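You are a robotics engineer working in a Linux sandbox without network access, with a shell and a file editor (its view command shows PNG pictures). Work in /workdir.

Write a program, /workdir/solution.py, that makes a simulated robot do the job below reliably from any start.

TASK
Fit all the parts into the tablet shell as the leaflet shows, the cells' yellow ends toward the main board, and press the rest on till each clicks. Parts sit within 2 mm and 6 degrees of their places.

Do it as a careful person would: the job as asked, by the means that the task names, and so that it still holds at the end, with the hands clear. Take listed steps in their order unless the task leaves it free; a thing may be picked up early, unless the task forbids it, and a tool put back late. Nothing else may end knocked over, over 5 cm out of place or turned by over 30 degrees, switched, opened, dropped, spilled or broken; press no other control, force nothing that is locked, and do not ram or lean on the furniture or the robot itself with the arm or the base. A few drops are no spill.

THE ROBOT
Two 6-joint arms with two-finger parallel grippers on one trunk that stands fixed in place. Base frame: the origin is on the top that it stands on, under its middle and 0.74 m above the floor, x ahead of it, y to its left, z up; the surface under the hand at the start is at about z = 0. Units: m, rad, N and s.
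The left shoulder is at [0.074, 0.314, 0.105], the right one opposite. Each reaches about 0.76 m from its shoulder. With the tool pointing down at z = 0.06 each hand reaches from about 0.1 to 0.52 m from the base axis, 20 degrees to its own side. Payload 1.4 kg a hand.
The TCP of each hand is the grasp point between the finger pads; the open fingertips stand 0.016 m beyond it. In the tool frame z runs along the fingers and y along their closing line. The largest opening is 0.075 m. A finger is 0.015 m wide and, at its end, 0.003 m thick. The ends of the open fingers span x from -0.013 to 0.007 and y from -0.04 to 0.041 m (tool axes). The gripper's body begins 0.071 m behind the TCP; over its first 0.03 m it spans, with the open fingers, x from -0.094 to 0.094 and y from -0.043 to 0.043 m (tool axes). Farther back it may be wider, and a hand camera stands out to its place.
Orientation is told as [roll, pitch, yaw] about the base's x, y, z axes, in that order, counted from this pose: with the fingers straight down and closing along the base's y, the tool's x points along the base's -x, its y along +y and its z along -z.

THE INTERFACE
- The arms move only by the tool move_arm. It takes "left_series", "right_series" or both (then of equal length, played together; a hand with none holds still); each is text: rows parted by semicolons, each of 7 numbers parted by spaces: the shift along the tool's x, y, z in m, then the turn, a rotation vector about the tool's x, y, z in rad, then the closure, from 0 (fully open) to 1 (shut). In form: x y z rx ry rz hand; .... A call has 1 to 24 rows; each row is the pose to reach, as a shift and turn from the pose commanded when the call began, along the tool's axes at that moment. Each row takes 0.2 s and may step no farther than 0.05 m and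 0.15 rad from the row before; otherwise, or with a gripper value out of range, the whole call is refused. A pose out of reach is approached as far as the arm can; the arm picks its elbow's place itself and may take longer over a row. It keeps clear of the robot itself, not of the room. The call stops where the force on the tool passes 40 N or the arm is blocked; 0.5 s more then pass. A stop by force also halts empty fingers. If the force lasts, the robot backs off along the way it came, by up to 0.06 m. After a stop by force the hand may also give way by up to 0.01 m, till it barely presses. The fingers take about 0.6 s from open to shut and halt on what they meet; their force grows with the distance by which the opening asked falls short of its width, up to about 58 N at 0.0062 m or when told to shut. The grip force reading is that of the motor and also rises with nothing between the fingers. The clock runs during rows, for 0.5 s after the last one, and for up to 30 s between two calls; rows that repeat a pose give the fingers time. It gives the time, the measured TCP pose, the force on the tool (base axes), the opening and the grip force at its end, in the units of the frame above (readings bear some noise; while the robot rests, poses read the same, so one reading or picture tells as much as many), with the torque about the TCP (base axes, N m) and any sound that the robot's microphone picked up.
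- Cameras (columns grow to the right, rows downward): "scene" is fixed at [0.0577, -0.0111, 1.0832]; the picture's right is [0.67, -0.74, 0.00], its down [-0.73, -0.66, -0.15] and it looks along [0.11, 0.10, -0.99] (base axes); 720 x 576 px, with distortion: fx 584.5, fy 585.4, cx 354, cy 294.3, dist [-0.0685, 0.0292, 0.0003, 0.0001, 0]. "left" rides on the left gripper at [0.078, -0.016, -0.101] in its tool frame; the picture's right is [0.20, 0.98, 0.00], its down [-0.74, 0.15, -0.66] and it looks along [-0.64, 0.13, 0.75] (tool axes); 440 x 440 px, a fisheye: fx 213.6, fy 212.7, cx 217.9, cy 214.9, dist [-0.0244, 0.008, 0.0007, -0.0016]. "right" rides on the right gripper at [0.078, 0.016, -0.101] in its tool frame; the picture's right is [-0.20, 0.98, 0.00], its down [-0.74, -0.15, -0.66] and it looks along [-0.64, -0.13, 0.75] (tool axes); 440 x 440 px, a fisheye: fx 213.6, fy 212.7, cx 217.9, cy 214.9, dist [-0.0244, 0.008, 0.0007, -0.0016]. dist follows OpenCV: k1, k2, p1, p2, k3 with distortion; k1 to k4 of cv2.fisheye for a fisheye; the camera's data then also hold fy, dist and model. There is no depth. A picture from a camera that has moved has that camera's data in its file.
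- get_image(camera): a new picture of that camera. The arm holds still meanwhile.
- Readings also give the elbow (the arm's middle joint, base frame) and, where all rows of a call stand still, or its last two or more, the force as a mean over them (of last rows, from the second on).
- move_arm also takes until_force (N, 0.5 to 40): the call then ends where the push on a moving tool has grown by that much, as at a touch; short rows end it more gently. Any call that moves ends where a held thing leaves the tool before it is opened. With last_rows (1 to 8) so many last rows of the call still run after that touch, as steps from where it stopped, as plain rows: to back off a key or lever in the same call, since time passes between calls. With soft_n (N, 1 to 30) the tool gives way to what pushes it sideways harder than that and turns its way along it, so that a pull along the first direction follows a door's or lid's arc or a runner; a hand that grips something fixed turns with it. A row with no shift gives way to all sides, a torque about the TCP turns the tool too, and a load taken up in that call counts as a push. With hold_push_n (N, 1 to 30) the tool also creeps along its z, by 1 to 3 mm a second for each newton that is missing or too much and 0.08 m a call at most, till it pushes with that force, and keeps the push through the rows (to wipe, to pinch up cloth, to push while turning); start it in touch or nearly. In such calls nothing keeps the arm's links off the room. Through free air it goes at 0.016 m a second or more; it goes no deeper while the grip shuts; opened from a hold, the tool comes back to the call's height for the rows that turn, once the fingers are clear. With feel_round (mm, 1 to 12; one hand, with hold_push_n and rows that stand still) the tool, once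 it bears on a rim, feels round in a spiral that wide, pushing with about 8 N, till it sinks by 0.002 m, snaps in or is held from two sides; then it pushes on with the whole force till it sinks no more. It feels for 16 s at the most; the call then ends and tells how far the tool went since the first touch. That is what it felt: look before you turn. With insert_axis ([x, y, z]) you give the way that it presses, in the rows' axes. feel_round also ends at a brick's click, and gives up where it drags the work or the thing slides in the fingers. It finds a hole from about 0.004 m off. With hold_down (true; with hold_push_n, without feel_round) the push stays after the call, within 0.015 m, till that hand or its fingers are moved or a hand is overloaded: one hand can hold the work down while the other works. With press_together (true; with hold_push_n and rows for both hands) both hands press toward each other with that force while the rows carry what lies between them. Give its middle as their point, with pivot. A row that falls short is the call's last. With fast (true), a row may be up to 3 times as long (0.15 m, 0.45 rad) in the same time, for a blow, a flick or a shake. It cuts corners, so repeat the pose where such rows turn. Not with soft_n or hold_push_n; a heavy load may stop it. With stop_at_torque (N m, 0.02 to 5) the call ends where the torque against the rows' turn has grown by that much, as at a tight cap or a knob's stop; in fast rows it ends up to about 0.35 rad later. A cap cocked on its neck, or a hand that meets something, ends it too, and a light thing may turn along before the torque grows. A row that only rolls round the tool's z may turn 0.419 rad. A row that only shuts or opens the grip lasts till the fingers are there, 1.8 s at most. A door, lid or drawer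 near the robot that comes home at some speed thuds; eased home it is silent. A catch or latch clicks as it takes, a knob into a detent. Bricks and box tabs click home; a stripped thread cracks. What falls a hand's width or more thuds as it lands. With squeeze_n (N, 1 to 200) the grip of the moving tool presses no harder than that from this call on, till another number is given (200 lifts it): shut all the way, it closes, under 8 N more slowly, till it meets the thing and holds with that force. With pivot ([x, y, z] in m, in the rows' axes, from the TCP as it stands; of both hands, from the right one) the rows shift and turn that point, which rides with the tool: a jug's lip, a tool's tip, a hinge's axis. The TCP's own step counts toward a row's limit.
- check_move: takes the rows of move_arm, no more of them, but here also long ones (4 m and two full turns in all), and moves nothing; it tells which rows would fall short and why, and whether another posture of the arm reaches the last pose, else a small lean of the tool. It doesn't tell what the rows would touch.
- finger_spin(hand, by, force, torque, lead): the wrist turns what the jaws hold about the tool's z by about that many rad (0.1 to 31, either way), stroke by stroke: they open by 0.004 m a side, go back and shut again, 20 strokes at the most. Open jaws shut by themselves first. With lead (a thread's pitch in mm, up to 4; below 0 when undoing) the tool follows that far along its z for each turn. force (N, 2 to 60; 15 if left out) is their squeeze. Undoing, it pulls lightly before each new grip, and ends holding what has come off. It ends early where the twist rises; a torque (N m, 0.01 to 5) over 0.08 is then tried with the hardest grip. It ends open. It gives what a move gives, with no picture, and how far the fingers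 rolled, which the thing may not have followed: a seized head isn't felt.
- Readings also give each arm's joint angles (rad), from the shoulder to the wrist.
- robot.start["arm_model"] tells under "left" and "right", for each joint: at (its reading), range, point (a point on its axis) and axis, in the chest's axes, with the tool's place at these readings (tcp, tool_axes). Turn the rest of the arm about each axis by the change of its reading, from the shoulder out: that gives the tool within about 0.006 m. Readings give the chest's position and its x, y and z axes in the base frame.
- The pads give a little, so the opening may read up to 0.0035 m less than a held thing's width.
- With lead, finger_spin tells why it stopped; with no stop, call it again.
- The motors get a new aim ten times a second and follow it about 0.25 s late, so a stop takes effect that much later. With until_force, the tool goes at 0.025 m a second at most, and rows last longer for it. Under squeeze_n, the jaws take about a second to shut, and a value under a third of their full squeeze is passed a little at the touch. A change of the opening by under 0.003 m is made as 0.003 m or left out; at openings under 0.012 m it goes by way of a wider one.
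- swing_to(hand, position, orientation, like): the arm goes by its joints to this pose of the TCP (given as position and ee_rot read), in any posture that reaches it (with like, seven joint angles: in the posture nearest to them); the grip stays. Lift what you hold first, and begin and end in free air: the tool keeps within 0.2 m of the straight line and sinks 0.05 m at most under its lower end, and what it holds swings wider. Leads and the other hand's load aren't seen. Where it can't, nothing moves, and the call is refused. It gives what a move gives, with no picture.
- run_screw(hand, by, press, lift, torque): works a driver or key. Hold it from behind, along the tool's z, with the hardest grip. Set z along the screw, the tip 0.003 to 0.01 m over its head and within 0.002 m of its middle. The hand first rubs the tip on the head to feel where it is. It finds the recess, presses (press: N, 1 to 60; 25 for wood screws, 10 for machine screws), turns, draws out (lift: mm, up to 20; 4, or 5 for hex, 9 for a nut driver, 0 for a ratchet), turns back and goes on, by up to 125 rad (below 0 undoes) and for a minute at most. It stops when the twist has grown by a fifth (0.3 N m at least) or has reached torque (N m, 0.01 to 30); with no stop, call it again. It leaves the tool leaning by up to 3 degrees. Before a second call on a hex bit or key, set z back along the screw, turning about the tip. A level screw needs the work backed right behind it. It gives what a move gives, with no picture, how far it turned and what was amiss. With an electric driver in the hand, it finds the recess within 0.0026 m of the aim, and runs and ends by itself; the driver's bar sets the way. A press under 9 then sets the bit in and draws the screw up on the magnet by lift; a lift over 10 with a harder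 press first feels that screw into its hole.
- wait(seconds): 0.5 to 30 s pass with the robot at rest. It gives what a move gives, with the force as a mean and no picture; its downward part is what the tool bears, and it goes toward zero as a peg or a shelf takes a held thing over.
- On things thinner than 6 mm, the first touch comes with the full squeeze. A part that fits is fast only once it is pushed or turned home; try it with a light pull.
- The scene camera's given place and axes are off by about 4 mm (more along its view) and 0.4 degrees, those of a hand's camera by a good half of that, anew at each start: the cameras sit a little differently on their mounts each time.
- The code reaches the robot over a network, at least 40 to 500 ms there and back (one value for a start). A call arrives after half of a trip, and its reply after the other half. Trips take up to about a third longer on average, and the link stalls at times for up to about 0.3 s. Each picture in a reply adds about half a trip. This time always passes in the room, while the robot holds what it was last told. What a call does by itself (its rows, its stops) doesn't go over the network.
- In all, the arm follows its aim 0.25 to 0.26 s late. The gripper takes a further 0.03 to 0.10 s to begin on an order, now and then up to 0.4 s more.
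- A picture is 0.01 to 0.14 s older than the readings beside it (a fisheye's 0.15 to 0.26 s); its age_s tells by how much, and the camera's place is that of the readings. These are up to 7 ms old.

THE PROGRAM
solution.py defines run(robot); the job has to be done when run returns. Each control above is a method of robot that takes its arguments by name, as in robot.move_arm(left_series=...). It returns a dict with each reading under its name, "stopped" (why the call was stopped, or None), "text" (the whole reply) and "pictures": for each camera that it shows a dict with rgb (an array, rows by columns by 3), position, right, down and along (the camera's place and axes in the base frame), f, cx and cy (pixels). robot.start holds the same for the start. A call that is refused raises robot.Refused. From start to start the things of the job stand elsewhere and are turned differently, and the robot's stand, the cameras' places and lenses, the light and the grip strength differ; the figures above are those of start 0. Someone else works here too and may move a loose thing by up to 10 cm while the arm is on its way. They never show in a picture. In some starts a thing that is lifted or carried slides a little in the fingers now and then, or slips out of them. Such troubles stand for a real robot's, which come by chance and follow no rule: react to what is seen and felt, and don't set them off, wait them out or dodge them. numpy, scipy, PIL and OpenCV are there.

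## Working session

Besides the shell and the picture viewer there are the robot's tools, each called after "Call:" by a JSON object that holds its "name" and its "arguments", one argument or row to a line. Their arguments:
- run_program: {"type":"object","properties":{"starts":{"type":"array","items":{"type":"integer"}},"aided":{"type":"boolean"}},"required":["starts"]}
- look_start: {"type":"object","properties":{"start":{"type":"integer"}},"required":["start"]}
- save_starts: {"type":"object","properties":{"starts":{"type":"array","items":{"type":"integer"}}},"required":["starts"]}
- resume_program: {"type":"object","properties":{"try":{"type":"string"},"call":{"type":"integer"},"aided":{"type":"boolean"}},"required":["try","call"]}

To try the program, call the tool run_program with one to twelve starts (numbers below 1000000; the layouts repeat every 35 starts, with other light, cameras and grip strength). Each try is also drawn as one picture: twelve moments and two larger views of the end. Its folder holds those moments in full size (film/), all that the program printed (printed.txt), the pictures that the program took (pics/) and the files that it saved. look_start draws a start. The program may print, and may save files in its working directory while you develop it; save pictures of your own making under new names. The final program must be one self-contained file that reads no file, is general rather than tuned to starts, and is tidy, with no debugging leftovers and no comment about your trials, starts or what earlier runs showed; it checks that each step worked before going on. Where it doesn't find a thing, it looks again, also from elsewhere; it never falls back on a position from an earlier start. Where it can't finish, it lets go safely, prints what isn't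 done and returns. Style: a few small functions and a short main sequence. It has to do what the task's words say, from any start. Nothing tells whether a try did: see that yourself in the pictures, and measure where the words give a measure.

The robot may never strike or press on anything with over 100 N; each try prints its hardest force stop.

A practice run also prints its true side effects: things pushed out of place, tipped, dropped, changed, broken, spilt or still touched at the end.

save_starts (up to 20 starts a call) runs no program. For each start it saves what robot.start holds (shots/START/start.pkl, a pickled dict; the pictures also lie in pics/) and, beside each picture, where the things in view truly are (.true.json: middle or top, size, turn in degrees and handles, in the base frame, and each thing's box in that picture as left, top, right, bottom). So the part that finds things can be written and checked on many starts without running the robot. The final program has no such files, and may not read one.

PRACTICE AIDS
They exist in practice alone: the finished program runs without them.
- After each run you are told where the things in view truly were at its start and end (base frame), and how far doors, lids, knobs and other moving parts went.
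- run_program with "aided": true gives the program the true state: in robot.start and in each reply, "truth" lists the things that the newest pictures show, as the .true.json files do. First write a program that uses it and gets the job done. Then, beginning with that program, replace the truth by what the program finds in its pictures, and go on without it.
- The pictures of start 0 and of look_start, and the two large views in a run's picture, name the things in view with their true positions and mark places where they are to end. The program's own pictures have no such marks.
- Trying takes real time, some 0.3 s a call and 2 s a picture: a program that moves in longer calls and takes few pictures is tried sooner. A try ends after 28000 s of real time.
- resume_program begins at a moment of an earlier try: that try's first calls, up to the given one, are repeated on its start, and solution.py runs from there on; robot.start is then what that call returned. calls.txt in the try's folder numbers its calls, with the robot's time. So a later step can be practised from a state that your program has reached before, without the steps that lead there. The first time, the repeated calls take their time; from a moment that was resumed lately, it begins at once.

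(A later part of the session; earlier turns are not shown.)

```bash
cd /workdir && cat src/p8_job.py
```

```text
# ---------------------------------------------------------------- the job

AWKWARD = 12
NUDGED = [3, 3, 1.5, 60, 60, 100]


def slid(part):
    """How far a held part may have moved between the fingers."""
    x, y = abs(part.local[1, :2])
    return [.5 + 1.5 * y, .5 + 1.5 * x, 2, 60 + 40 * x, 60 + 40 * y, 30]


def close_in(bench, arm, part, goal, tolerance, tries):
    """Move and look till the tool, or the part that it holds, is where the goal wants it; false if it won't get there."""
    held = part.parent is arm.tool
    for attempt in range(tries + 4):
        if not arm.go(goal()):
            return False
        part.loosen([.03, .03, .1, 3, 3, 3] if held else [.15, .15, .1, 3, 3, 3])
        seen = bench.look(arm, part, slid(part), blind=part.name in SHINY) if held else bench.look(arm, part, steady=True)
        point = part.local if held else np.eye(4)
        miss = twist(inv(goal() @ point) @ arm.tool.pose() @ point) / MM
        note('   miss', miss, '%.2f' % seen)  # dev
        if 0 <= seen < part.faint / 4 and not held:
            return False
        if seen >= 0 and (abs(miss) < np.array(tolerance) * (1 + attempt / 10 + (attempt >= tries) / 2)).all():
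            return True
    return False


def approach(bench, part):
    """Bring a hand over a part and choose a way to take it as it is seen from there; None if it is not there."""
    for _ in range(4):
        way, before = plan(bench, part), part.pose()
        if not way.arm:
            break
        way.arm.opening = min(OPEN, way.width + .02)
        way.arm.travel(raised(before @ way.grip, .045))
        part.loosen([1, 1, .2, 10, 10, 25])
        seen = bench.look(way.arm, part, [8, 8, 2, 80, 80, 150])
        if seen < 0:
            part.failed.append(way.mark)
        elif seen < part.faint / (3 if part.parent in bench.trays and not part.failed else 1):
            part.failed += [way.mark] * bool(part.decoys)
            return None
        elif norm(twist(inv(before) @ part.pose()) / [.006, .006, .002, .06, .06, .1]) < 1.5:
            break
    return way


def cornerwise(part, way):
    """True if the fingers have halted on a camera's corners. Its turn hardly shows in a picture, so it is taken from that."""
    turned = 'camera' in part.name and abs(way.arm.width + .0015 - np.sqrt(2) * way.width) < .00058 and way.arm.force > 3
    part.nudge(np.eye(6)[5] * turned * np.pi / 4)
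    if turned: note('   cornerwise', way.arm.width, way.arm.force)  # dev
    return turned


def clasp(bench, part, way):
    """Close the fingers; tells where the part sits between them, seen while it still lies at its known height."""
    arm, closing = way.arm, way.grip[:3, 1]
    if way.shallow:
        arm.go(part.pose() @ way.grip)
        arm.push(min(5 + 5 * len(part.failed), 4 / max(.18, abs(way.grip[2, 0]))))
    arm.grip(0)
    off = twist(inv(part.pose()) @ arm.tool.pose() @ inv(way.grip))
    note('   closed', arm.width, off * 1e3, 'plan z %.1f' % (way.grip[2, 3] * 1e3), arm.force)  # dev
    if cornerwise(part, way) or abs(arm.width - way.width) > .003:
        arm.grip(min(OPEN, way.width + 2 * GAP))
        return None
    part.nudge(np.r_[closing * (closing @ off[:3]), 0, 0, off[5]])
    along, across = abs(closing[1::-1]).round(), abs(closing[:2]).round()
    part.loosen([*.25 + 4 * across, .05, 8, 8, 80])
    bench.world.tie(part, arm.tool, part.seen_from(arm.tool), [*.1 + 99 * along, 99, 999, 999, 999 if part.name == 'motor' else 6])
    bench.look(arm, part)
    note('   clasp', twist(way.grip @ part.seen_from(arm.tool)) * 1e3)  # dev
    return part.seen_from(arm.tool)


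def descend(bench, part, way, pose, gap=GAP, tolerance=(2, 1.5, 1.3)):
    """Bring the open fingers down to where they are to shut, given the pose to take the part at."""
    arm, above = way.arm, lambda height: lambda: raised(pose() @ way.grip, height)
    arm.grip(min(OPEN, way.width + 2 * gap + .001))
    return (close_in(bench, arm, part, above(.011), [1.3, 1.3, 3, 40, 40, 40], 4)
            and close_in(bench, arm, part, above(.003 * way.shallow), np.r_[tolerance, 60, 60, 40] + np.eye(6)[2] * way.shallow, 4))


def tucked(bench, part):
    """The shift that draws a part out from under the shell's edge; zero if it is free."""
    x, y, z = apply(part.seen_from(bench.shell), part.underside(1, 21)).T
    depth = np.where((abs(x) < .125) & (z < .014), .085 - abs(y), 0).max()
    return bench.shell.pose()[:3, 1] * np.sign(y.mean()) * (depth + .004) * (depth > 0)


def straddles(part, way):
    """True if the open fingers stand on both sides of a part, nearly as low as they are to."""
    return (abs(twist(inv(part.pose() @ way.grip) @ way.arm.tool.pose())[:3]) < GAP).all()


def pick(bench, part, way):
    """Take a part and lift it; false unless it is in the fingers."""
    if not (descend(bench, part, way, part.pose) or part.failed and straddles(part, way)):
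        return False
    arm, held, aside = way.arm, clasp(bench, part, way), tucked(bench, part)
    if held is not None and aside.any():
        note('   tucked', aside * 1e3)  # dev
        arm.shift(aside + (0, 0, .005), (.2, .5, .8, 1, 1))
    if way.shallow or aside.any():
        arm.ease()
    else:
        arm.rise(.035, 4)
    if held is not None and holds(way):
        part.put(arm.tool, held, [.15, .15, .5, 25, 25, 10])
        part.lifted = True
    return part.parent is arm.tool


def place(bench, part, way):
    """Carry the held part to just over its target; false if it doesn't get there."""
    arm, target = way.arm, lambda: bench.shell.pose() @ way.target
    above = lambda height: lambda: raised(target() @ inv(part.local), height)
    if not arm.travel(above(.03)()) or not holds(way):
        return False
    seen = bench.look(arm, part, slid(part))
    height = release_height(bench, part, target(), inv(part.local), way.width)
    note('   in hand', twist(way.grip @ part.local) * 1e3, 'release', height, '%.2f' % seen)  # dev
    slack = 3 if not way.target[2, 3] else .35 if part.name == 'cell' else .5
    return (close_in(bench, arm, part, above(height + .005), [2, 2, 3, 60, 60, 60], 2) and
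            close_in(bench, arm, part, above(height), [slack, slack, max(1.2, slack), 40, 40, slack / part.radius], 10))


def holds(way):
    return way.arm.width > way.width - .003


def lower(bench, part, way):
    """Bring a held part straight down till it is just clear of what lies below."""
    arm, others = way.arm, bench.known(part)
    footprint, height = bench.ground(part, part.pose(), 1)
    room = min(*apply(part.pose(), footprint)[:, 2] - height, finger_room(arm.tool.pose(), way.width, .002, others))
    arm.go(raised(arm.tool.pose(), min(0, .004 - room)), 4)


def release(bench, part, way):
    """Open as wide as there is room, come clear and see where the part lies; false if it is not seen."""
    arm, tool = way.arm, way.arm.tool.pose()
    note('   drop', holds(way) and offset(bench, part, way.target))  # dev
    gaps = [gap for gap in (.006, .004, .003) if finger_room(tool, way.width, gap, bench.known(part)) > 0
            and finger_room(tool, way.width + 2 * gap, 0, [part]) > -MM]
    if holds(way) and norm(offset(bench, part, way.target)[:2]) < 5:
        pose = part.seen_from(bench.shell)
        part.put(bench.shell, flat(*pose[:2, 3], way.target[2, 3] + MM, heading(pose)), [1, 1, 1, 25, 25, 25])
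    else:
        bench.settle(part)
    arm.grip(min(OPEN, way.width + 2 * max(gaps, default=.002)))
    arm.rise(.022)
    return bench.look(arm, part, NUDGED) > part.faint / 2


def touch(bench, part, spot, ahead=(0, 0, 0), wanted=lambda: True):
    """Set shut fingertips on a spot of a part if that is still wanted after a look; gives their arm if they got there."""
    point = lambda: apply(part.pose(), [*spot[:2], .01])
    arm, turn = pressing(bench, point() - [0, 0, .007], ahead)
    if arm is None:
        return None

    def above(height=.0035):
        pose = flat(*point()) @ turn
        return raised(pose, height - finger_room(pose, 0, 0, bench.known()))

    arm.opening = 0
    arm.travel(above(.025))
    if not any(arm.grip(0) and arm.width < .004 for _ in range(5)):
        arm.grip(arm.width + .008)
    part.loosen([.5, .5, .2, 5, 5, 15])
    bench.look(arm, part, NUDGED if part.seat is None else None)
    note('   laid', offset(bench, part, min(free_seats(bench, part), key=lambda seat: norm(offset(bench, part, seat)[:2]))))  # dev
    if part.found and not arm.opening and wanted() and close_in(bench, arm, part, above, [1.2, 1.2, 1.7, 90, 90, 90], 5):
        arm.go(above(0))
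        return arm


def shove(bench, part):
    """Push a part to where it is easier to take, as over the edge of a tray; false if that can't be done."""
    push = better_place(bench, part)
    arm = push and touch(bench, part, *push)
    if arm:
        shift, start = push[1], arm.tool.pose()
        note('   drag', push[0] * 1e3, shift * 1e3)  # dev
        arm.push(4)
        arm.push(4, shift + .003 * unit(shift), 24)
        moved = (arm.tool.pose() - start)[:2, 3] - .003 * unit(shift)[:2]
        arm.ease()
        part.put(None, flat(*moved) @ part.pose(), [4, 4, 2, 50, 50, 100])
    return bool(arm)


def glimpse(bench, part, arm, view, pose, spread):
    """Fit a part near a pose as one hand alone sees it, which leaves the belief about the arms as it is; gives how well, and where."""
    part.put(arm.tool, inv(arm.tool.pose()) @ pose, spread)
    return bench.match(view, part, 2)[0], part.pose()


def sight(bench, part, way):
    """Find the front of a part that the other hand holds out, either way round; gives the way to take it there, None if it isn't seen."""
    view, held, fits = way.arm.view(), part.pose(), []
    for x, y, half in itertools.product(*[np.arange(-2, 3) * .012] * 2, range(1 + (part.name in BACKS))):
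        turn = flat(yaw=half * np.pi)
        fits.append((*glimpse(bench, part, way.arm, view, held @ flat(x, y) @ turn, [6, 6, 8, 70, 70, 70]), turn))
    score, pose, turn = max(fits, key=lambda found: found[0])
    note('   sight', '%.2f' % score, twist(inv(held) @ pose) * 1e3)  # dev
    return way._replace(grip=turn @ way.grip, target=pose) if score > part.faint else None


def take_over(bench, part, way, depth):
    """Reach in steps for a part in the other hand, so much deeper than it seems to need, and shut; false unless it is then held."""
    arm, pose = way.arm, way.target
    for short in .03, .015, .005, -depth:
        for attempt in range(5):
            arm.go(pose @ way.grip @ flat(z=-short))
            spread = np.array([1, 1, 1, 15, 15, 15]) * (1 + 60 * short)
            seen, pose = glimpse(bench, part, arm, arm.view(), pose, spread)
            miss = twist(inv(pose @ way.grip @ flat(z=-short)) @ arm.tool.pose()) / MM
            note('   meet', short, miss, '%.2f' % seen)  # dev
            if seen > part.faint / 2 and (abs(miss) < np.array([1.5, 1, 1, 40, 40, 40]) * (1 + attempt / 4 + 40 * short)).all():
                break
        else:
            return False
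    arm.grip(0)
    note('   took', arm.width * 1e3, way.width * 1e3, arm.force)  # dev
    return abs(arm.width - way.width) < .003


def hand_over(bench, part, way):
    """Pass a part that is held by its back to the other hand, which so has it face up; gives the way on of the hand that has it."""
    giver, held, back = way.arm, part.local, frame((0, 0, part.corners[:, 2].max()), (0, np.pi, 0))
    part.put(giver.tool, held @ back, NUDGED)
    taking = meeting(bench, part, way)
    note('   meeting', taking.cost, twist(taking.target), twist(taking.grip) * 1e3)  # dev
    part.turn(False)
    giver.travel(giver.folded)
    taking.arm.park(False)
    for depth in 0, .002, .004:
        taking.arm.grip(taking.width + 2 * GAP + .002)
        taking.arm.travel(taking.target @ taking.grip @ flat(z=-.05))
        part.put(giver.tool, held @ back, NUDGED)
        giver.travel(taking.target @ inv(part.local))
        seen = holds(way) and sight(bench, part, taking)
        if seen and take_over(bench, part, seen, depth):
            giver.grip(way.width + 2 * GAP)
            part.put(seen.arm.tool, inv(seen.grip), [1.5, 1.5, 1.5, 50, 50, 40])
            way = seen
            break
    else:
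        taking.arm.grip(taking.width + 2 * GAP)
        part.turn(part.name in BACKS)
        part.put(giver.tool, held, [1, 1, 1, 40, 40, 20])
    empty = bench.other(way.arm)
    empty.go(empty.tool.pose() @ flat(z=-.06))
    bench.use(way.arm).travel(way.arm.folded)
    return way if way.arm is giver else unloading(bench, part, way)


def carry(bench, part):
    """Take a part to its seat or a place to regrip it; false if it is then not seen."""
    way = approach(bench, part)
    if not way:
        part.decoys.append(part.place())
        return False
    part.last = part.pose()
    if way.cost > AWKWARD and shove(bench, part):
        return True
    if not way.arm:
        part.decoys.append(part.place())
        return False
    if not pick(bench, part, way):
        part.failed.append(way.mark)
        if not way.arm.go(raised(part.pose() @ way.grip, .03)):
            way.arm.ease()
        part.loosen([2, 2, .5, 30, 30, 60])
        return True
    if part.overturned:
        way = hand_over(bench, part, way)
    if not any(place(bench, part, way) for _ in range(3) if holds(way)) and holds(way):
        lower(bench, part, way)
    part.last = part.pose()
    return release(bench, part, way)


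def offset(bench, part, seat):
    return twist(inv(bench.shell.pose() @ seat) @ part.pose()) / MM


def seat_near(bench, part, within=6):
    """The seat that a part lies squarely in, within so many mm, if any."""
    for seat in free_seats(bench, part) if part.found and not part.overturned else []:
        off = offset(bench, part, seat)
        if norm(off[:2]) < within and (abs(off[5]) < 80 or part.name == 'motor'):
            return seat


def astray(bench, part, seat):
    """How far a part's shift and its turn each take it from a seat, in mm."""
    off = offset(bench, part, seat)
    return norm(off[:2]), .6 * abs(off[5]) * part.radius * (part.name != 'motor')


def centre(bench, part, seat):
    """Square a part that lies beside its seat by narrowing the fingers till one is at the seat's edge; false if they can't."""
    off, home = offset(bench, part, seat)[:3] * (MM, MM, 0), lambda: raised(bench.shell.pose() @ seat, MM / 2)
    gap, (shifted, turned) = .0025 + max(.0016, abs(off).max()), astray(bench, part, seat)
    poses, widths, shallow, marks, costs = grips(bench, part, home(), gap, False)
    across = poses[:, :3, 1] @ off
    useful = ((abs(across) > .55 * norm(off)) | (turned > shifted)) & (costs < 9) & (widths / 2 + abs(across) < OPEN / 2 - .0015)
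    arm, k = choose(bench, home() @ poses, np.where(useful, costs - 2000 * abs(across), np.inf))
    if arm is None:
        return False
    side = np.sign(across[k]) * (shifted > turned)
    way = Way(0, arm, poses[k] @ flat(y=-side * MM / 2), widths[k], shallow[k], marks[k], seat)
    note('   centre', off * 1e3, arm.side, way.mark, way.shallow)  # dev
    arm.opening = opening = min(OPEN, way.width + 2 * gap + .001)
    arm.travel(raised(home() @ way.grip, .025))
    if bench.look(arm, part, NUDGED) and descend(bench, part, way, home, gap, (1.5, .5, .7)):
        if way.shallow:
            arm.go(home() @ way.grip)
            arm.push(3)
        aside = twist(inv(home() @ poses[k]) @ arm.tool.pose())[1]
        spare = .0015 * (part.name == 'small camera')  # so light a part can spring out of a pinch
        arm.grip(way.width + max(spare, -2 * side * aside), 6)
        note('   squeezed', arm.width * 1e3, aside * 1e3, twist(inv(home() @ poses[k]) @ arm.tool.pose()) * 1e3)  # dev
        part.nudge(np.r_[-poses[k, :3, 1] * across[k], 0, 0, -offset(bench, part, seat)[5] * MM / 2])
        cornerwise(part, way)
        arm.grip(opening)
    arm.ease()
    part.loosen([1, 1, .7, 30, 30, 20])
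    bench.look(arm, part, NUDGED)
    note('   centred', offset(bench, part, seat))  # dev
    return True


def press(bench, part):
    """Press the middle of a part that lies in its seat, ever harder, till it clicks."""
    arm, heard = touch(bench, part, (0, 0), wanted=lambda: seat_near(bench, part, 1.8) is not None), len(bench.sounds)
    if arm is None:
        return
    for force in (13, 22, 30, 30):
        if 'snap' in bench.sounds[heard:] or not arm.push(force):
            break
        note('   press', (0, 0), force, arm.force, bench.sounds[heard:])  # dev
    arm.ease()
    if 'snap' not in bench.sounds[heard:]:
        part.presses += 1
        part.loosen([.7, .7, .7, 20, 20, 20])
        bench.look(arm, part, NUDGED)


def fitted(bench, part, heard):
    """True if a part is in a seat: a cell lying flat in it, anything else having clicked since so many sounds."""
    seat = seat_near(bench, part)
    if seat is not None and part.name == 'cell':
        return (abs(offset(bench, part, seat)) < [.9, .9, 1.2, 20, 20, 25]).all()
    return seat is not None and bench.sounds[heard:][-1:] == ['snap']


def fasten(bench, part, heard):
    """If a part lies at a seat, get it home; true if it is then fitted."""
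    note('   lies', offset(bench, part, min(free_seats(bench, part), key=lambda seat: norm(offset(bench, part, seat)[:2]))))  # dev
    presses, allowed = 0, 1.1
    for attempt in range(8):
        seat = seat_near(bench, part)
        if seat is None or fitted(bench, part, heard):
            break
        miss = max(astray(bench, part, seat))
        if (part.name == 'cell' or miss > allowed) and attempt < 7 and centre(bench, part, seat):
            presses, allowed = 0, 1.6
        elif miss < 1.6 and part.name != 'cell' and presses < 3:
            press(bench, part)
            presses, allowed = presses + 1, 0 if presses else .7
        else:
            break
    if not fitted(bench, part, heard):
        return False
    part.seat = seat_near(bench, part)
    part.put(bench.shell, part.seat, [.3, .3, .2, 3, 3, 8])
    bench.look(next(arm for arm in bench.arms if not arm.parked), part)
    note('   DONE', part.name, offset(bench, part, part.seat))  # dev
    return True


def fit_in(bench, part):
    """Get one part into a seat, however often it has to be found and taken again."""
    part.last, heard = part.pose(), len(bench.sounds)
    for attempt in range(15):
        note('PART', part.name, attempt)  # dev
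        if not (part.found and carry(bench, part)):
            part.found = False
            part.put(None, part.last, NUDGED)
            bench.seek([part], part.place(), NEARBY)
        if fasten(bench, part, heard):
            return
        if part.presses > 5 and part.name in FLAT:
            note('   OVERTURNED', part.presses)  # dev
            part.overturned, part.presses = True, 0
    raise Unfinished(f'the {part.name} does not stay in its seat')


def secure(bench, last):
    """Press again, nearest first, as long as a part that has clicked is heard to have come loose."""
    latched = [part for part in bench.parts if part.seat is not None and part.name != 'cell']
    loose = lambda: bench.sounds.count('snap') - bench.sounds.count('pop') < len(latched)
    for part in sorted(latched, key=lambda part: norm(part.place() - last.place())):
        if loose():
            note('SECURE', part.name)  # dev
            press(bench, part)
    if loose():
        raise Unfinished('a part has come loose')


def assemble(bench):
    for part in sorted(bench.parts, key=lambda part: (list(SEATS).index(part.name), -part.place()[2])):
        fit_in(bench, part)
        secure(bench, part)


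def run(robot):
    bench = Bench(robot)
    try:
        bench.survey()
        assemble(bench)
    except Unfinished as trouble:
        print(f'Stopped, as {trouble}. Not fitted:', ', '.join(part.name for part in bench.parts if part.seat is None))
    for arm in bench.arms:
        arm.park(True)
```

```bash
cd /workdir && cat src/p1_geometry.py src/p2_shapes.py src/p3_belief.py
```

```text
import collections
import contextlib
import copy
import itertools
import re
import time

import cv2
import numpy as np
from numpy.linalg import inv, norm
from scipy import fft, optimize
from scipy.spatial.transform import Rotation

MM = 1e-3


# ---------------------------------------------------------------- geometry

def frame(shift=(0, 0, 0), turn=(0, 0, 0)):
    """4 x 4 pose from a shift and a rotation vector or matrix."""
    pose = np.eye(4)
    pose[:3, :3] = turn if np.ndim(turn) == 2 else cv2.Rodrigues(np.array(turn, float))[0]
    pose[:3, 3] = shift
    return pose


def flat(x=0, y=0, z=0, yaw=0):
    return frame((x, y, z), (0, 0, yaw))


def twist(pose):
    """Shift and rotation vector of any number of poses."""
    turn = Rotation.from_matrix(pose[..., :3, :3].reshape(-1, 3, 3)).as_rotvec()
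    return np.concatenate([pose[..., :3, 3], turn.reshape(*pose.shape[:-2], 3)], -1)


def untwist(step):
    return frame(step[:3], step[3:])


def apply(pose, points):
    return np.asarray(points) @ pose[:3, :3].T + pose[:3, 3]


def unit(v):
    return v / (norm(v, axis=-1, keepdims=True) + 1e-12)


def adjoint(pose):
    matrix = np.zeros((6, 6))
    matrix[:3, :3] = matrix[3:, 3:] = pose[:3, :3]
    matrix[:3, 3:] = np.cross(pose[:3, 3], pose[:3, :3].T).T
    return matrix


def heading(pose):
    return np.arctan2(pose[1, 0], pose[0, 0])


def raised(pose, by):
    return flat(z=by) @ pose


YCC = np.array([[1 / 3, 1 / 3, 1 / 3], [.5, -.5, 0], [.25, .25, -.5]])


class Solid:
    """Convex solid between two rings of corners (mm), painted (red, green, blue, spread).

    edges names those to look for in pictures: t(op), b(ottom), v(ertical)."""

    def __init__(self, low, high, top, side=None, edges='tbv'):
        low, high = np.array(low) * MM, np.array(high) * MM
        next_low, next_high = np.roll(low, -1, 0), np.roll(high, -1, 0)
        self.corners = np.r_[low, high]
        self.normals = np.r_[[[0, 0, 1], [0, 0, -1]], unit(np.cross(next_low - low, high - low))]
        self.offsets = (self.normals @ self.corners.T).max(1)
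        side = side or (*(.6 * np.array(top[:3])), .7 * top[3] + 12)
        paint = np.array([top] + [side] * (len(low) + 1), float)
        self.paint = np.c_[paint[:, :3] @ YCC.T, paint[:, 3]]
        self.face = np.minimum(np.arange(len(paint)), 5 if len(low) == 4 else 2)
        ends = {'t': (high, next_high), 'b': (low, next_low), 'v': (low, high)}
        self.edges = np.concatenate([np.stack(ends[k], 1) for k in edges] + [np.zeros((0, 2, 3))])

    def moved(self, pose):
        solid = copy.copy(self)
        solid.corners, solid.offsets = apply(pose, self.corners), self.offsets + self.normals @ pose[:3, 3]
        return solid


def outline(width, length, radius=0):
    if not radius:
        return np.array([[1, 1], [-1, 1], [-1, -1], [1, -1]]) * (width / 2, length / 2)
    angle = (np.arange(16) + .5) * np.pi / 8
    ring = np.c_[np.cos(angle), np.sin(angle)]
    return np.sign(ring) * (width / 2 - radius, length / 2 - radius) + 1.013 * radius * ring


def box(x, y, width, length, bottom, top, paint, side=None, radius=0, edges=None):
    ring = outline(width, length, radius) + (x, y)
    if edges is None:
        edges = 'tb' if top - bottom > 2.5 else 't'
    return Solid(np.c_[ring, [bottom] * len(ring)], np.c_[ring, [top] * len(ring)], paint, side, edges)
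# ---------------------------------------------------------------- shapes (mm), as the leaflet shows them

ALU, PATCH, BLACK, DARK = (130, 130, 137, 35), (88, 88, 93, 12), (38, 38, 40, 10), (55, 54, 54, 12)
WHITE, PAPER, STEEL, MESH = (180, 183, 183, 15), (205, 203, 195, 20), (150, 148, 145, 60), (115, 112, 112, 25)
GOLD, BLUE, GREEN, YELLOW = (190, 160, 70, 40), (35, 50, 100, 20), (35, 85, 55, 18), (205, 160, 45, 20)
FILM, COPPER, ORANGE, RUBBER = (190, 110, 40, 20), (170, 85, 40, 35), (215, 105, 40, 20), (45, 44, 43, 10)
RIM, VENT, CHIP = (190, 190, 190, 60), (110, 110, 110, 50), (28, 28, 29, 10)
BOTH = -1, 1

# In the leaflet's order: the places in the shell, whose x runs to the right and y toward the main board.
SEATS = {
    'main board': [(0, 48, 19.3)],
    'charging board': [(0, -67, 18)],
    'cell': [(-40, -14, 18), (40, -14, 18)],
    'motor': [(-99, 0, 18)],
    'large camera': [(-70, 50, 18)],
    'small camera': [(70, 50, 18)],
    'speaker': [(99 * s, 48 * t, 18) for s in BOTH for t in BOTH],
    'long can': [(-24, 54, 21.9)],
    'short can': [(22, 54, 21.9)],
    'long ribbon': [(0, -13.3, 22.9)],
    'short ribbon': [(-40, 25.4, 22.9), (40, 25.4, 22.9)],
    'spreader': [(-3, 54, 23.9)],
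}

# The pedestals of the two trays, with the turn (degrees) of what lies on each.
STANDS = {
    'left tray': [('cell', -42, 75, 0), ('cell', 42, 75, 0), *[('speaker', x, -15, 0) for x in (-66, -22, 22, 66)],
                  ('motor', -50, -85, 0), ('large camera', 0, -85, 0), ('small camera', 50, -85, 0)],
    'right tray': [('main board', -22, 92, 0), ('spreader', -25, 38, 0), ('long can', 5, -12, 0),
                   ('short can', -55, -12, 0), ('charging board', -48, -80.5, 180), ('short ribbon', 18, -80.5, 0),
                   ('short ribbon', 62, -80.5, 0), ('long ribbon', 66, 55, 0)],
}
STREWN = 'main board', 'cell'
SHINY = 'motor', 'large camera', 'small camera', 'long can', 'short can'
SYMMETRY = {'motor': 40, 'large camera': 4, 'small camera': 4, 'main board': 1, 'charging board': 1, 'cell': 1}


def socket(x, y, width, length, bottom, top):
    return [box(x, y, width, length, bottom, top, BLACK), box(x, y, 9.24, 2.08, top, top + .05, GOLD)]


def fence(x, width):
    return [box(x, 5.9, width, 16, 1.36, 2.79, STEEL), box(x, 5.9, width - 4.4, 11.6, 2.79, 2.84, CHIP)]


def lens(width, bottom, top):
    return box(0, 0, width, width, bottom, top, BLACK, BLACK, width / 2)


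def plate(y, width, length, top):
    """Polished steel with a bright rim; its sides mirror the ground and don't show."""
    low, high = outline(width, length) + (0, y), outline(width - 1, length - 1) + (0, y)
    return Solid(np.c_[low, [top - .8] * 4], np.c_[high, [top] * 4], STEEL, RIM, 't')


def can(width):
    return [plate(0, width, 16, 2), *[box(s * width / 4, 4 * t, 1.3, 1.3, 2, 2.02, VENT) for s in BOTH for t in BOTH]]


def ribbon(length):
    return [box(0, 0, 10, length - 13, .3, .7, FILM), *[plate(s * (length - 8) / 2, 12, 8, 2) for s in BOTH]]


SHAPES = {
    'main board': [box(0, 0, 104, 32, 0, 1.36, GREEN), *fence(-24, 30), *fence(22, 22),
                   *[solid for x in (-40, 0, 40) for solid in socket(x, -11.58, 11.77, 5.49, 1.36, 3.78)]],
    'charging board': [box(0, 0, 44, 16, 0, 1.84, BLUE), box(0, -4.5, 8.98, 6.79, 1.84, 4.79, STEEL),
                       *[box(17.93 * s, 0, 6.22, 11.2, 1.84, 4.42, DARK) for s in BOTH],
                       *socket(0, 3.97, 11.78, 5.1, 1.84, 5)],
    'cell': [box(0, 0, 55, 66, 0, 4.87, STEEL, STEEL, edges='b'), box(0, -4.05, 53.97, 56.3, 4.87, 4.92, DARK, DARK),
             box(0, 28.16, 53.54, 8.48, 4.87, 4.97, YELLOW, YELLOW), box(0, -19.48, 53.97, 8.26, 4.87, 4.97, PAPER, PAPER)],
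    'motor': [box(0, 0, 12, 12, 0, 4.55, GOLD, radius=6), box(0, 0, 4.99, 4.99, 4.55, 4.85, BLACK, radius=2.495)],
    'large camera': [box(0, 0, 15, 15, 0, 6.08, STEEL, STEEL, edges='t'), lens(11.21, 6.08, 7.59)],
    'small camera': [box(0, 0, 11, 11, 0, 5.04, STEEL, STEEL, edges='t'), lens(7.82, 5.04, 6.66)],
    'speaker': [box(0, 0, 20, 34, 0, 5.52, DARK, BLACK), box(0, 0, 14.4, 20.5, 5.52, 5.57, MESH)],
    'long can': can(30),
    'short can': can(22),
    'long ribbon': ribbon(108),
    'short ribbon': ribbon(30),
    'spreader': [box(0, 0, 80, 18, 0, 1.1, COPPER)],
}

# Where a part can be gripped: x, y, quarter turns of the hand, width, top of the gripped sides, lowest fingertip.
HANDLES = {
    'main board': [(x, -11.6, quarter, width, 3.8, 1.4) for x in (0, -40, 40) for quarter, width in enumerate((5.5, 11.8))]
                  + [(x, 0, 0, 32, 1.3, -9) for x in (0, -21, 21)],
    'charging board': [(0, 4, 1, 11.8, 5, 1.9)] + [(x, 0, 0, 16, 1.5, -9) for x in (0, -9, 9)],
    'cell': [handle for s in (0, -12, 12) for handle in ((s, 0, 0, 66, 4.8, -9), (0, s, 1, 55, 4.8, -9))],
    'motor': [(0, 0, quarter, 12, 4, 0) for quarter in (0, 1)],
    'large camera': [(0, 0, quarter, 15, 5, 0) for quarter in (0, 1)],
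    'small camera': [(0, 0, quarter, 11, 4.5, 0) for quarter in (0, 1)],
    'speaker': [(0, 0, 0, 34, 5.5, -9), (0, 0, 1, 20, 5.5, -9)],
    'long can': [(0, 0, 0, 16, 1.7, -9), (0, 0, 1, 30, 1.7, -9)],
    'short can': [(0, 0, 0, 16, 1.7, -9), (0, 0, 1, 22, 1.7, -9)],
    'long ribbon': [(0, y, 1, 10, .7, -9) for y in (0, -22, 22)] + [(0, 50 * s, 1, 12, 2, -9) for s in BOTH],
    'short ribbon': [(0, 0, 1, 10, .7, -9), (0, 0, 0, 30, 2, -9), (0, -11, 1, 12, 2, -9), (0, 11, 1, 12, 2, -9)],
    'spreader': [(x, 0, 0, 18, 1, -9) for x in (0, -16, 16, -31, 31)],
}

# On their faces the boards show a plain back, and are gripped by it; the flat parts then look much as ever.
BACKS = {
    'main board': ([box(0, 0, 104, 32, 2.2, 3.6, GREEN)], [(x, 0, 0, 32, 3.6, -9) for x in (0, -21, 21)]),
    'charging board': ([box(0, 0, 44, 16, 3.1, 4.9, BLUE)], [(0, 0, 0, 16, 4.9, -9), (0, 0, 1, 44, 4.9, -9)]),
}
FLAT = 'speaker', 'long can', 'short can', 'long ribbon', 'short ribbon', 'spreader'


def extent(name):
    return np.concatenate([solid.corners for solid in SHAPES[name]]).max(0)[:2] / MM


def guides(name, x, y):
    """The mark on the shell's floor under a part, and the angles at its corners."""
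    half = extent(name).round(1)
    (a, b), (along, across), top = half + .35, np.minimum(7, .6 * half), 21.1 if name == 'main board' else 20
    solids = [box(x, y, *(2 * half - 2), 18, 18.05, PATCH)]
    for s, t in itertools.product(BOTH, BOTH):
        solids += [box(x + s * (a + .75 - along / 2), y + t * (b + .75), along + 1.5, 1.5, 18, top, BLACK, BLACK, edges='t'),
                   box(x + s * (a + .75), y + t * (b - across / 2), 1.5, across, 18, top, BLACK, BLACK, edges='t')]
    return solids


def shell_shape():
    solids = [box(0, 0, 275, 139, 0, 10, DARK, edges='t'), box(0, 0, 244, 164, 16, 18, ALU, radius=10, edges='')]
    for s in BOTH:
        solids += [box(120.75 * s, 0, 2.5, 144, 16, 21.6, ALU, edges='t'), box(0, 80.75 * s, 224, 2.5, 16, 21.6, ALU, edges='t')]
        solids += [box(128 * s, 45 * t, 12, 30, 10, 20, ORANGE, edges='t') for t in BOTH]
    solids += [box(x, 48, 8, 28, 18, 19.3, ALU) for x in (-44, 0, 44)]
    return solids + [solid for name in SEATS for x, y, z in SEATS[name] if z < 20 for solid in guides(name, x, y)]


def tray_shape(stands):
    return [box(0, 0, 170, 236, 0, 5.21, WHITE, radius=6.36, edges='t'),
            *[box(x, y, *(2 * extent(name).round(1) - 6), 5.21, 12, WHITE) for name, x, y, _ in stands]]


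def finger_shape(side):
    cuts = [(-5.3, 5.35, .3, 2.75, -.8), (-16.7, 5.45, .2, 5.05, -13.9), (-30.1, 5.7, 1.1, 7.5, -28.2), (-42.4, 5.9, 4.2, 28.5, -78.8)]
    rings = [np.c_[outline(x1 - x0, y1 - y0) + ((x0 + x1) / 2, side * (y0 + y1) / 2), [z] * 4] for x0, x1, y0, y1, z in cuts]
    shape = [Solid(low, high, RUBBER, RUBBER, edges) for high, low, edges in zip(rings, rings[1:], ('tv', 'v', 'v'))]
    for solid in shape:
        solid.face[:] = 0
    shape[-1].edges[:, 0] = shape[-1].edges.mean(1)
    return shape


SHAPES.update({name: tray_shape(stands) for name, stands in STANDS.items()}, shell=shell_shape())


# ---------------------------------------------------------------- belief

class World:
    """One Kalman filter over the poses of all bodies, each told relative to its parent."""

    def __init__(self):
        self.bodies, self.cov = [], np.zeros((0, 0))

    def jacobian(self, body, reference=None):
        """How the state moves a body, in its own axes, relative to another."""
        matrix, back = np.zeros((6, len(self.cov))), inv(body.pose())
        for sign, end in ((1, body), (-1, reference)):
            for link in end.chain() if end else []:
                matrix[:, link.slot] += sign * adjoint(back @ link.pose()) @ link.basis
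        return matrix

    def shift(self, change):
        for body in self.bodies:
            if change[body.slot].any():
                body.nudge(change[body.slot])

    def tie(self, body, reference, pose, spread):
        """Take in that a body has this pose relative to another; false if that is not believable."""
        slopes, miss = self.jacobian(body, reference), twist(inv(body.seen_from(reference)) @ pose)
        weight = inv(slopes @ self.cov @ slopes.T + np.diag(np.square(spread)) * MM ** 2)
        if miss @ weight @ miss > 40:
            return False
        gain = self.cov @ slopes.T @ weight
        self.shift(gain @ miss)
        self.cov = self.cov - gain @ slopes @ self.cov
        return True

    def save(self):
        return self.cov.copy(), [dict(vars(body)) for body in self.bodies]

    def restore(self, saved):
        self.cov = saved[0].copy()
        for body, fields in zip(self.bodies, saved[1]):
            vars(body).update(fields)


class Body:
    basis = np.eye(6)

    def __init__(self, world, parent, local, spread, solids=()):
        self.world, self.solids = world, solids
        self.slot = slice(len(world.cov), len(world.cov) + 6)
        world.cov = np.pad(world.cov, (0, 6))
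        world.bodies.append(self)
        self.put(parent, local, spread)

    def put(self, parent, local, spread):
        """Forget what was known; spread is along and about the body's axes (mm, mrad)."""
        self.parent, self.local = parent, local
        self.world.cov[self.slot] = self.world.cov[:, self.slot] = 0
        self.loosen(spread)

    def loosen(self, spread):
        self.world.cov[self.slot, self.slot] += np.diag(np.square(spread)) * MM ** 2

    def nudge(self, step):
        self.local = self.local @ untwist(step)

    def pose(self):
        return self.parent.pose() @ self.local if self.parent else self.local

    def seen_from(self, other):
        return inv(other.pose()) @ self.pose()

    def chain(self):
        return (self.parent.chain() if self.parent else []) + [self]


class Camera(Body):
    gain = None
```

```bash
cd /workdir && cat src/p5_arm.py
```

```text
# ---------------------------------------------------------------- arms

DOWN = np.diag([-1., 1, -1, 1])
TIP = flat(0, 0, .017)
OPEN = .075
JOINTS = [0, 1, 3, 4, 5, 6]
SLOP = np.array([2.5, 2.5, 2.5, 12, 12, 12])
CRUISE = .06
SQUEEZE = 18
MARGIN = .07
UPRIGHT = np.array([0, -.15, 1.1, .7, np.pi / 2, 0])
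STRETCH = np.array([0, -.5, 1, -.5, 0, 0])
LEEWAY = (.006, 0, 0), (0, .006, 0), (-.006, 0, 0), (0, -.006, 0), (0, 0, .025)


def camera_pose(picture):
    axes = np.transpose([picture['right'], picture['down'], picture['along']])
    return frame(picture['position'], Rotation.from_matrix(axes).as_matrix())


class Linkage(Body):
    """The tool where the joint readings put it once their unknown offsets are added."""

    def __init__(self, world, model, chest):
        super().__init__(world, None, np.eye(4), [60] * 6)
        axes, points = unit(np.array(model['axis'])[JOINTS]), np.array(model['point'])[JOINTS] + chest
        self.rest, self.limits = np.array(model['at'])[JOINTS], np.array(model['range'])[JOINTS].T
        self.limits[0, 2] = max(self.limits[0, 2], .25)
        self.tcp = frame(np.add(model['tcp'], chest), Rotation.from_matrix(np.transpose(model['tool_axes'])).as_matrix()) @ TIP
        self.screws = np.zeros((6, 4, 4))
        self.screws[:, :3, :3] = np.cross(np.eye(3), axes[:, None])
        self.screws[:, :3, 3] = np.cross(points, axes)
        self.base, self.sense = points[0], np.sign(axes[0, 2])
        self.points = np.c_[points, np.ones(6)] @ inv(self.tcp).T
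        self.angles, self.offsets = self.rest, np.zeros(6)

    def nudge(self, step):
        self.offsets = self.offsets + step
        self.local, self.basis = self.forward(self.angles + self.offsets)

    def forward(self, angles):
        """Tool poses and Jacobians (tool axes) for any number of postures."""
        turn = (angles - self.rest)[..., None, None]
        links = np.eye(4) + np.sin(turn) * self.screws + (1 - np.cos(turn)) * (self.screws @ self.screws)
        pose, columns = np.broadcast_to(self.tcp, links.shape[:-3] + (4, 4)), []
        for k in reversed(range(6)):
            columns.insert(0, (inv(pose) @ self.screws[k] @ pose)[..., [0, 1, 2, 2, 0, 1], [3, 3, 3, 1, 2, 0]])
            pose = links[..., k, :, :] @ pose
        return pose, np.stack(columns, -1)

    def joint(self, angles, k):
        """Where a joint is."""
        return self.forward(np.where(np.arange(6) < k, angles + self.offsets, self.rest))[0] @ self.points[k]

    def inverse(self, goals, angles=None):
        """Joint readings that bring the fingertips to any number of poses, and what they miss them by.

        Where a joint meets its limit, the orientation gives way and not the position."""
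        if angles is None:
            wrist = (goals @ [-.044, 0, -.187, 1])[..., :3] - self.base
            swing = np.arctan2(wrist[..., 1], wrist[..., 0])
            roll = (swing - np.arctan2(-goals[..., 0, 1], goals[..., 1, 1]) + np.pi) % (2 * np.pi) - np.pi
            angles = np.stack(np.broadcast_arrays(self.sense * swing, .4, 1.6, 1.1, np.pi / 2, self.sense * roll), -1)
        low, high, weight = self.limits[0] + MARGIN, self.limits[1] - MARGIN, np.repeat([1, .03], 3)
        for _ in range(25):
            angles = np.clip(angles, low, high)
            pose, jacobian = self.forward(angles + self.offsets)
            miss, free = twist(inv(pose) @ goals), True
            for _ in range(2):
                back = np.swapaxes(jacobian * weight[:, None] * free, -1, -2)
                normal = back @ np.swapaxes(back, -1, -2) + 1e-6 * np.eye(6)
                step = np.linalg.solve(normal, back @ (miss * weight)[..., None])[..., 0]
                free = np.where(step > 0, angles < high, angles > low)[..., None, :]
            if abs(step).max() < 1e-5:
                break
            angles = angles + step / np.maximum(1, abs(step).max(-1, keepdims=True) / .4)
        return np.clip(angles, low, high), miss


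class Arm:
    def __init__(self, robot, world, side, sounds):
        self.robot, self.world, self.side, self.sounds = robot, world, side, sounds
        start = robot.start
        self.links = Linkage(world, start['arm_model'][side], np.array(start['chest position']))
        self.tool = Body(world, self.links, np.eye(4), SLOP)
        self.fingers = [Body(world, self.tool, np.eye(4), [0] * 6, finger_shape(s)) for s in (-1, 1)]
        self.barred, self.parked, self.leant = [], False, False
        self.folded = flat(*self.links.base[:2], .14) @ flat(.2) @ DOWN
        self.read(start)
        self.aim, self.opening = self.links.angles, self.width
        self.lag = np.array([[-3, -12, -5, -3, -4, -4.5], [3, 10, 6, 3, 4, 4.5]]) * MM
        self.camera = Camera(world, self.tool, inv(self.reading) @ camera_pose(start['pictures'][side]), [2.5] * 3 + [5] * 3)

    def read(self, reply):
        """Take over a reply's readings; the farther the arm went, the less is known of its play."""
        links, value = self.links, lambda name: np.array(reply[f'{self.side}_{name}'])
        self.reading = frame(value('position'), Rotation.from_euler('xyz', value('ee_rot')).as_matrix()) @ DOWN @ TIP
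        before, angles = links.angles, value('joint angles')[JOINTS]
        pose, jacobian = links.forward(angles)
        links.angles = angles + np.linalg.lstsq(jacobian, twist(inv(pose) @ self.reading), .01)[0] / 2
        links.nudge(0)
        keep, cov = min(.95, np.exp(-norm(links.angles - before))), self.world.cov
        cov[self.tool.slot] *= keep
        cov[:, self.tool.slot] *= keep
        self.tool.local = untwist(keep * twist(self.tool.local))
        self.tool.loosen(np.sqrt(1 - keep ** 2) * SLOP)
        self.width, self.force = float(value('grip_width')), float(value('grasp_force'))
        for finger, side in zip(self.fingers, (-1, 1)):
            finger.put(self.tool, flat(y=side * self.width / 2), [0, .2, 0, 0, 0, 0])
        for line in re.findall('heard: (.*)', reply['text']):
            self.sounds += re.findall('snap|pop', line)

    def posture(self, goals):
        """Joint readings at which the tool truly has these poses."""
        return self.links.inverse(goals @ inv(self.tool.local))[0]

    def series(self, steps):
        closure = np.clip(1 - self.opening / OPEN, 0, 1)
        return {self.side + '_series': ';'.join(' '.join(f'{value:.6f}' for value in (*step, closure)) for step in steps)}

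    def steps(self, postures):
        """The rows that lead from the present aim through these postures."""
        steps = twist(TIP @ inv(self.links.forward(self.aim)[0]) @ self.links.forward(np.array(postures))[0] @ inv(TIP))
        for before, turn in zip(steps[:, 3:], steps[1:, 3:]):
            if norm(turn - before) > np.pi:
                turn -= 2 * np.pi * unit(turn)
        return steps

    def send(self, steps, **options):
        """Play rows, each a shift and turn of the TCP; false if the call was stopped or fell short."""
        try:
            reply = self.robot.move_arm(**self.series(steps), **options)
        except self.robot.Refused:
            note('   ! refused [refused')  # dev
            return False
        self.read(reply)
        self.leant = bool(re.search('leant on|on something outside', reply['text']))
        return not (reply['stopped'] or self.leant or 'out of reach' in reply['text'])

    def play(self, postures):
        for k in range(0, len(postures), 24):
            steps, self.aim = self.steps(postures[k:k + 24]), postures[k:k + 24][-1]
            if not self.send(steps):
                self.sync()
                return False
        return True

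    def path(self, start, end, rows):
        """Postures from start to end, eased at both ends, within the size of a row."""
        while True:
            share = np.linspace(0, 1, rows + 1)[:, None]
            postures = start + (end - start) * (share - .5 * np.sin(2 * np.pi * share) / (2 * np.pi))
            poses = self.links.forward(postures)[0] @ inv(TIP)
            steps = twist(inv(poses[:-1]) @ poses[1:])
            sizes = np.c_[norm(steps[:, :3], axis=1) / .048, norm(steps[:, 3:], axis=1) / .145, abs(np.diff(postures, axis=0)) / .16]
            excess = sizes.max()
            if excess <= 1:
                return list(postures[1:])
            rows = max(rows + 1, int(rows * excess))

    def late(self):
        """True if a joint is farther from its aim than friction and the play of a stretched elbow explain."""
        behind = self.links.angles - self.aim
        return abs(behind - STRETCH * np.clip(behind[2], -.15, .15) * (self.links.angles[2] < 1)).max() > .035

    def drive(self, targets, rows=1):
        """Move through these postures; the last aim lies beyond its own by what friction holds back."""
        travel = targets[-1] - ([self.links.angles] + targets)[-2]
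        way, joints = np.sign(travel) * (abs(travel) > .001), np.arange(6)
        side = (way > 0).astype(int)
        lead = np.where(way == 0, self.lag.mean(0), self.lag[side, joints])
        postures, start = [self.aim], self.links.angles
        for target in targets[:-1] + [targets[-1] + lead]:
            postures += self.path(postures[-1], target, rows)
        done, slip = self.play(postures[1:]), 0
        if done and self.links.angles[2] < .55:
            # Nearly straight, the elbow takes its own place: the aim is then where it went.
            slip = STRETCH * np.clip(self.links.angles[2] - targets[-1][2], -.15, .15)
            self.aim = self.aim + slip
        if done and self.late():
            note('   late', self.links.angles - self.aim)  # dev
            done = self.play([self.aim] * 3) and not self.late()
            if not done:
                self.sync()
        if self.leant:
            self.barred.append(targets[-1])
            self.play(self.path(self.aim, start, 2))
        if done and self.tool.pose()[2, 3] > .002:
            left = targets[-1] + slip - self.links.angles
            gain = np.where(left * way > .8 * abs(travel), .8, .4)
            self.lag[side, joints] += gain * np.clip(left, -.006, .006) * (way != 0)
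            self.lag = np.clip(self.lag, -.025, .025)
        return done

    def go(self, goal, rows=2):
        return self.drive([self.posture(goal)], rows)

    def route(self, goal):
        """Postures that rise, cross the table without swinging wide, and come down to a pose."""
        start, base = self.tool.pose(), self.links.base[:2]
        if norm(twist(inv(start) @ goal) / [.03, .03, .1, .5, .5, .5]) < 1:
            return [self.posture(goal)]
        ends = np.array([raised(pose, max(0, CRUISE - pose[2, 3])) for pose in (start, goal)])
        first, last = self.posture(ends)
        share = np.linspace(0, 1, 2 + int(abs(last - first)[[0, 1]].max() / .35))[:, None]
        postures = first + (last - first) * share
        poses = self.links.forward(postures + self.links.offsets)[0]
        chord = poses[0, :3, 3] + (poses[-1, :3, 3] - poses[0, :3, 3]) * share
        out = poses[:, :2, 3] - base
        radius = np.minimum(norm(out, axis=1), np.maximum(.2, norm(chord[:, :2] - base, axis=1)))
        radius[1:-1] = np.maximum(radius[1:-1], .17)
        poses[:, :3, 3] = np.c_[base + unit(out) * radius[:, None], chord[:, 2]]
        return [*self.links.inverse(poses, postures)[0]] + [self.posture(goal)] * int(goal[2, 3] < CRUISE)

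    def travel(self, goal):
        return self.drive(self.route(goal))

    def admits(self, goal):
        """Ask the robot whether it would bring the tool to a pose and a little around it; what it won't is avoided from then on."""
        postures = [self.aim] + self.route(goal)
        postures = np.concatenate([np.linspace(a, b, 2 + int(abs(b - a).max() / .5))[1:] for a, b in zip(postures, postures[1:])])[-19:]
        around = self.posture(np.array([flat(*shift) @ goal for shift in LEEWAY]))
        text = self.robot.check_move(**self.series(self.steps([*postures, *around])))['text']
        if any(int(row) >= len(postures) for row in re.findall(r'(\d+) \(row', text)):
            self.barred.append(self.links.inverse(goal)[0])
            return False
        return True

    def grip(self, opening, squeeze=SQUEEZE):
        self.opening = opening
        return self.send(np.zeros((2, 6)), squeeze_n=squeeze)

    def push(self, force, by=(0, 0, 0), rows=8):
        """Press straight down with the fingertips, and shift them meanwhile."""
        axes, shares = self.tool.pose()[:3, :3], np.minimum(1, np.arange(1, rows + 1) / (rows - 3))
        return self.send(np.outer(shares, [*by @ axes, 0, 0, 0]), hold_push_n=force, insert_axis=(-axes[2]).tolist())

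    def shift(self, by, shares):
        """Move the aim by these shares of a shift, wherever it lies."""
        return self.send(np.outer(shares, [*by @ self.tool.pose()[:3, :3], 0, 0, 0]))

    def ease(self):
        """Take the pressure off and come clear, away from the arm's base if the way up is blocked."""
        height, aside = self.reading[2, 3], np.zeros(2)
        for _ in range(8):
            if not self.shift((*aside, .015), (1, 2, 3)):
                aside += .002 * unit(self.reading[:2, 3] - self.links.base[:2])
            if self.reading[2, 3] > height + .012:
                break
        self.sync()

    def rise(self, height, rows=2):
        if not self.go(raised(self.tool.pose(), height), rows):
            self.ease()

    def sync(self):
        """Command an absolute pose, so that the commanded pose is known again."""
        self.aim = self.links.angles
        pose = self.links.forward(self.aim)[0] @ inv(TIP) @ DOWN
        with contextlib.suppress(self.robot.Refused):
            self.read(self.robot.swing_to(hand=self.side, position=pose[:3, 3].tolist(),
                                          orientation=Rotation.from_matrix(pose[:3, :3]).as_euler('xyz').tolist()))

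    def park(self, parked):
        """Stand the arm upright, out of the other's way, or bring it down again."""
        if parked and not self.parked:
            self.parked = self.travel(self.folded)
            if self.parked:
                self.drive([UPRIGHT])
        elif self.parked and not parked:
            self.parked = False
            self.drive([self.posture(self.folded)])

    def rest(self):
        self.read(self.robot.wait(seconds=.5))

    def view(self):
        time.sleep(.2)
        return View(self.robot.get_image(camera=self.side)['pictures'][self.side], self.camera)
```

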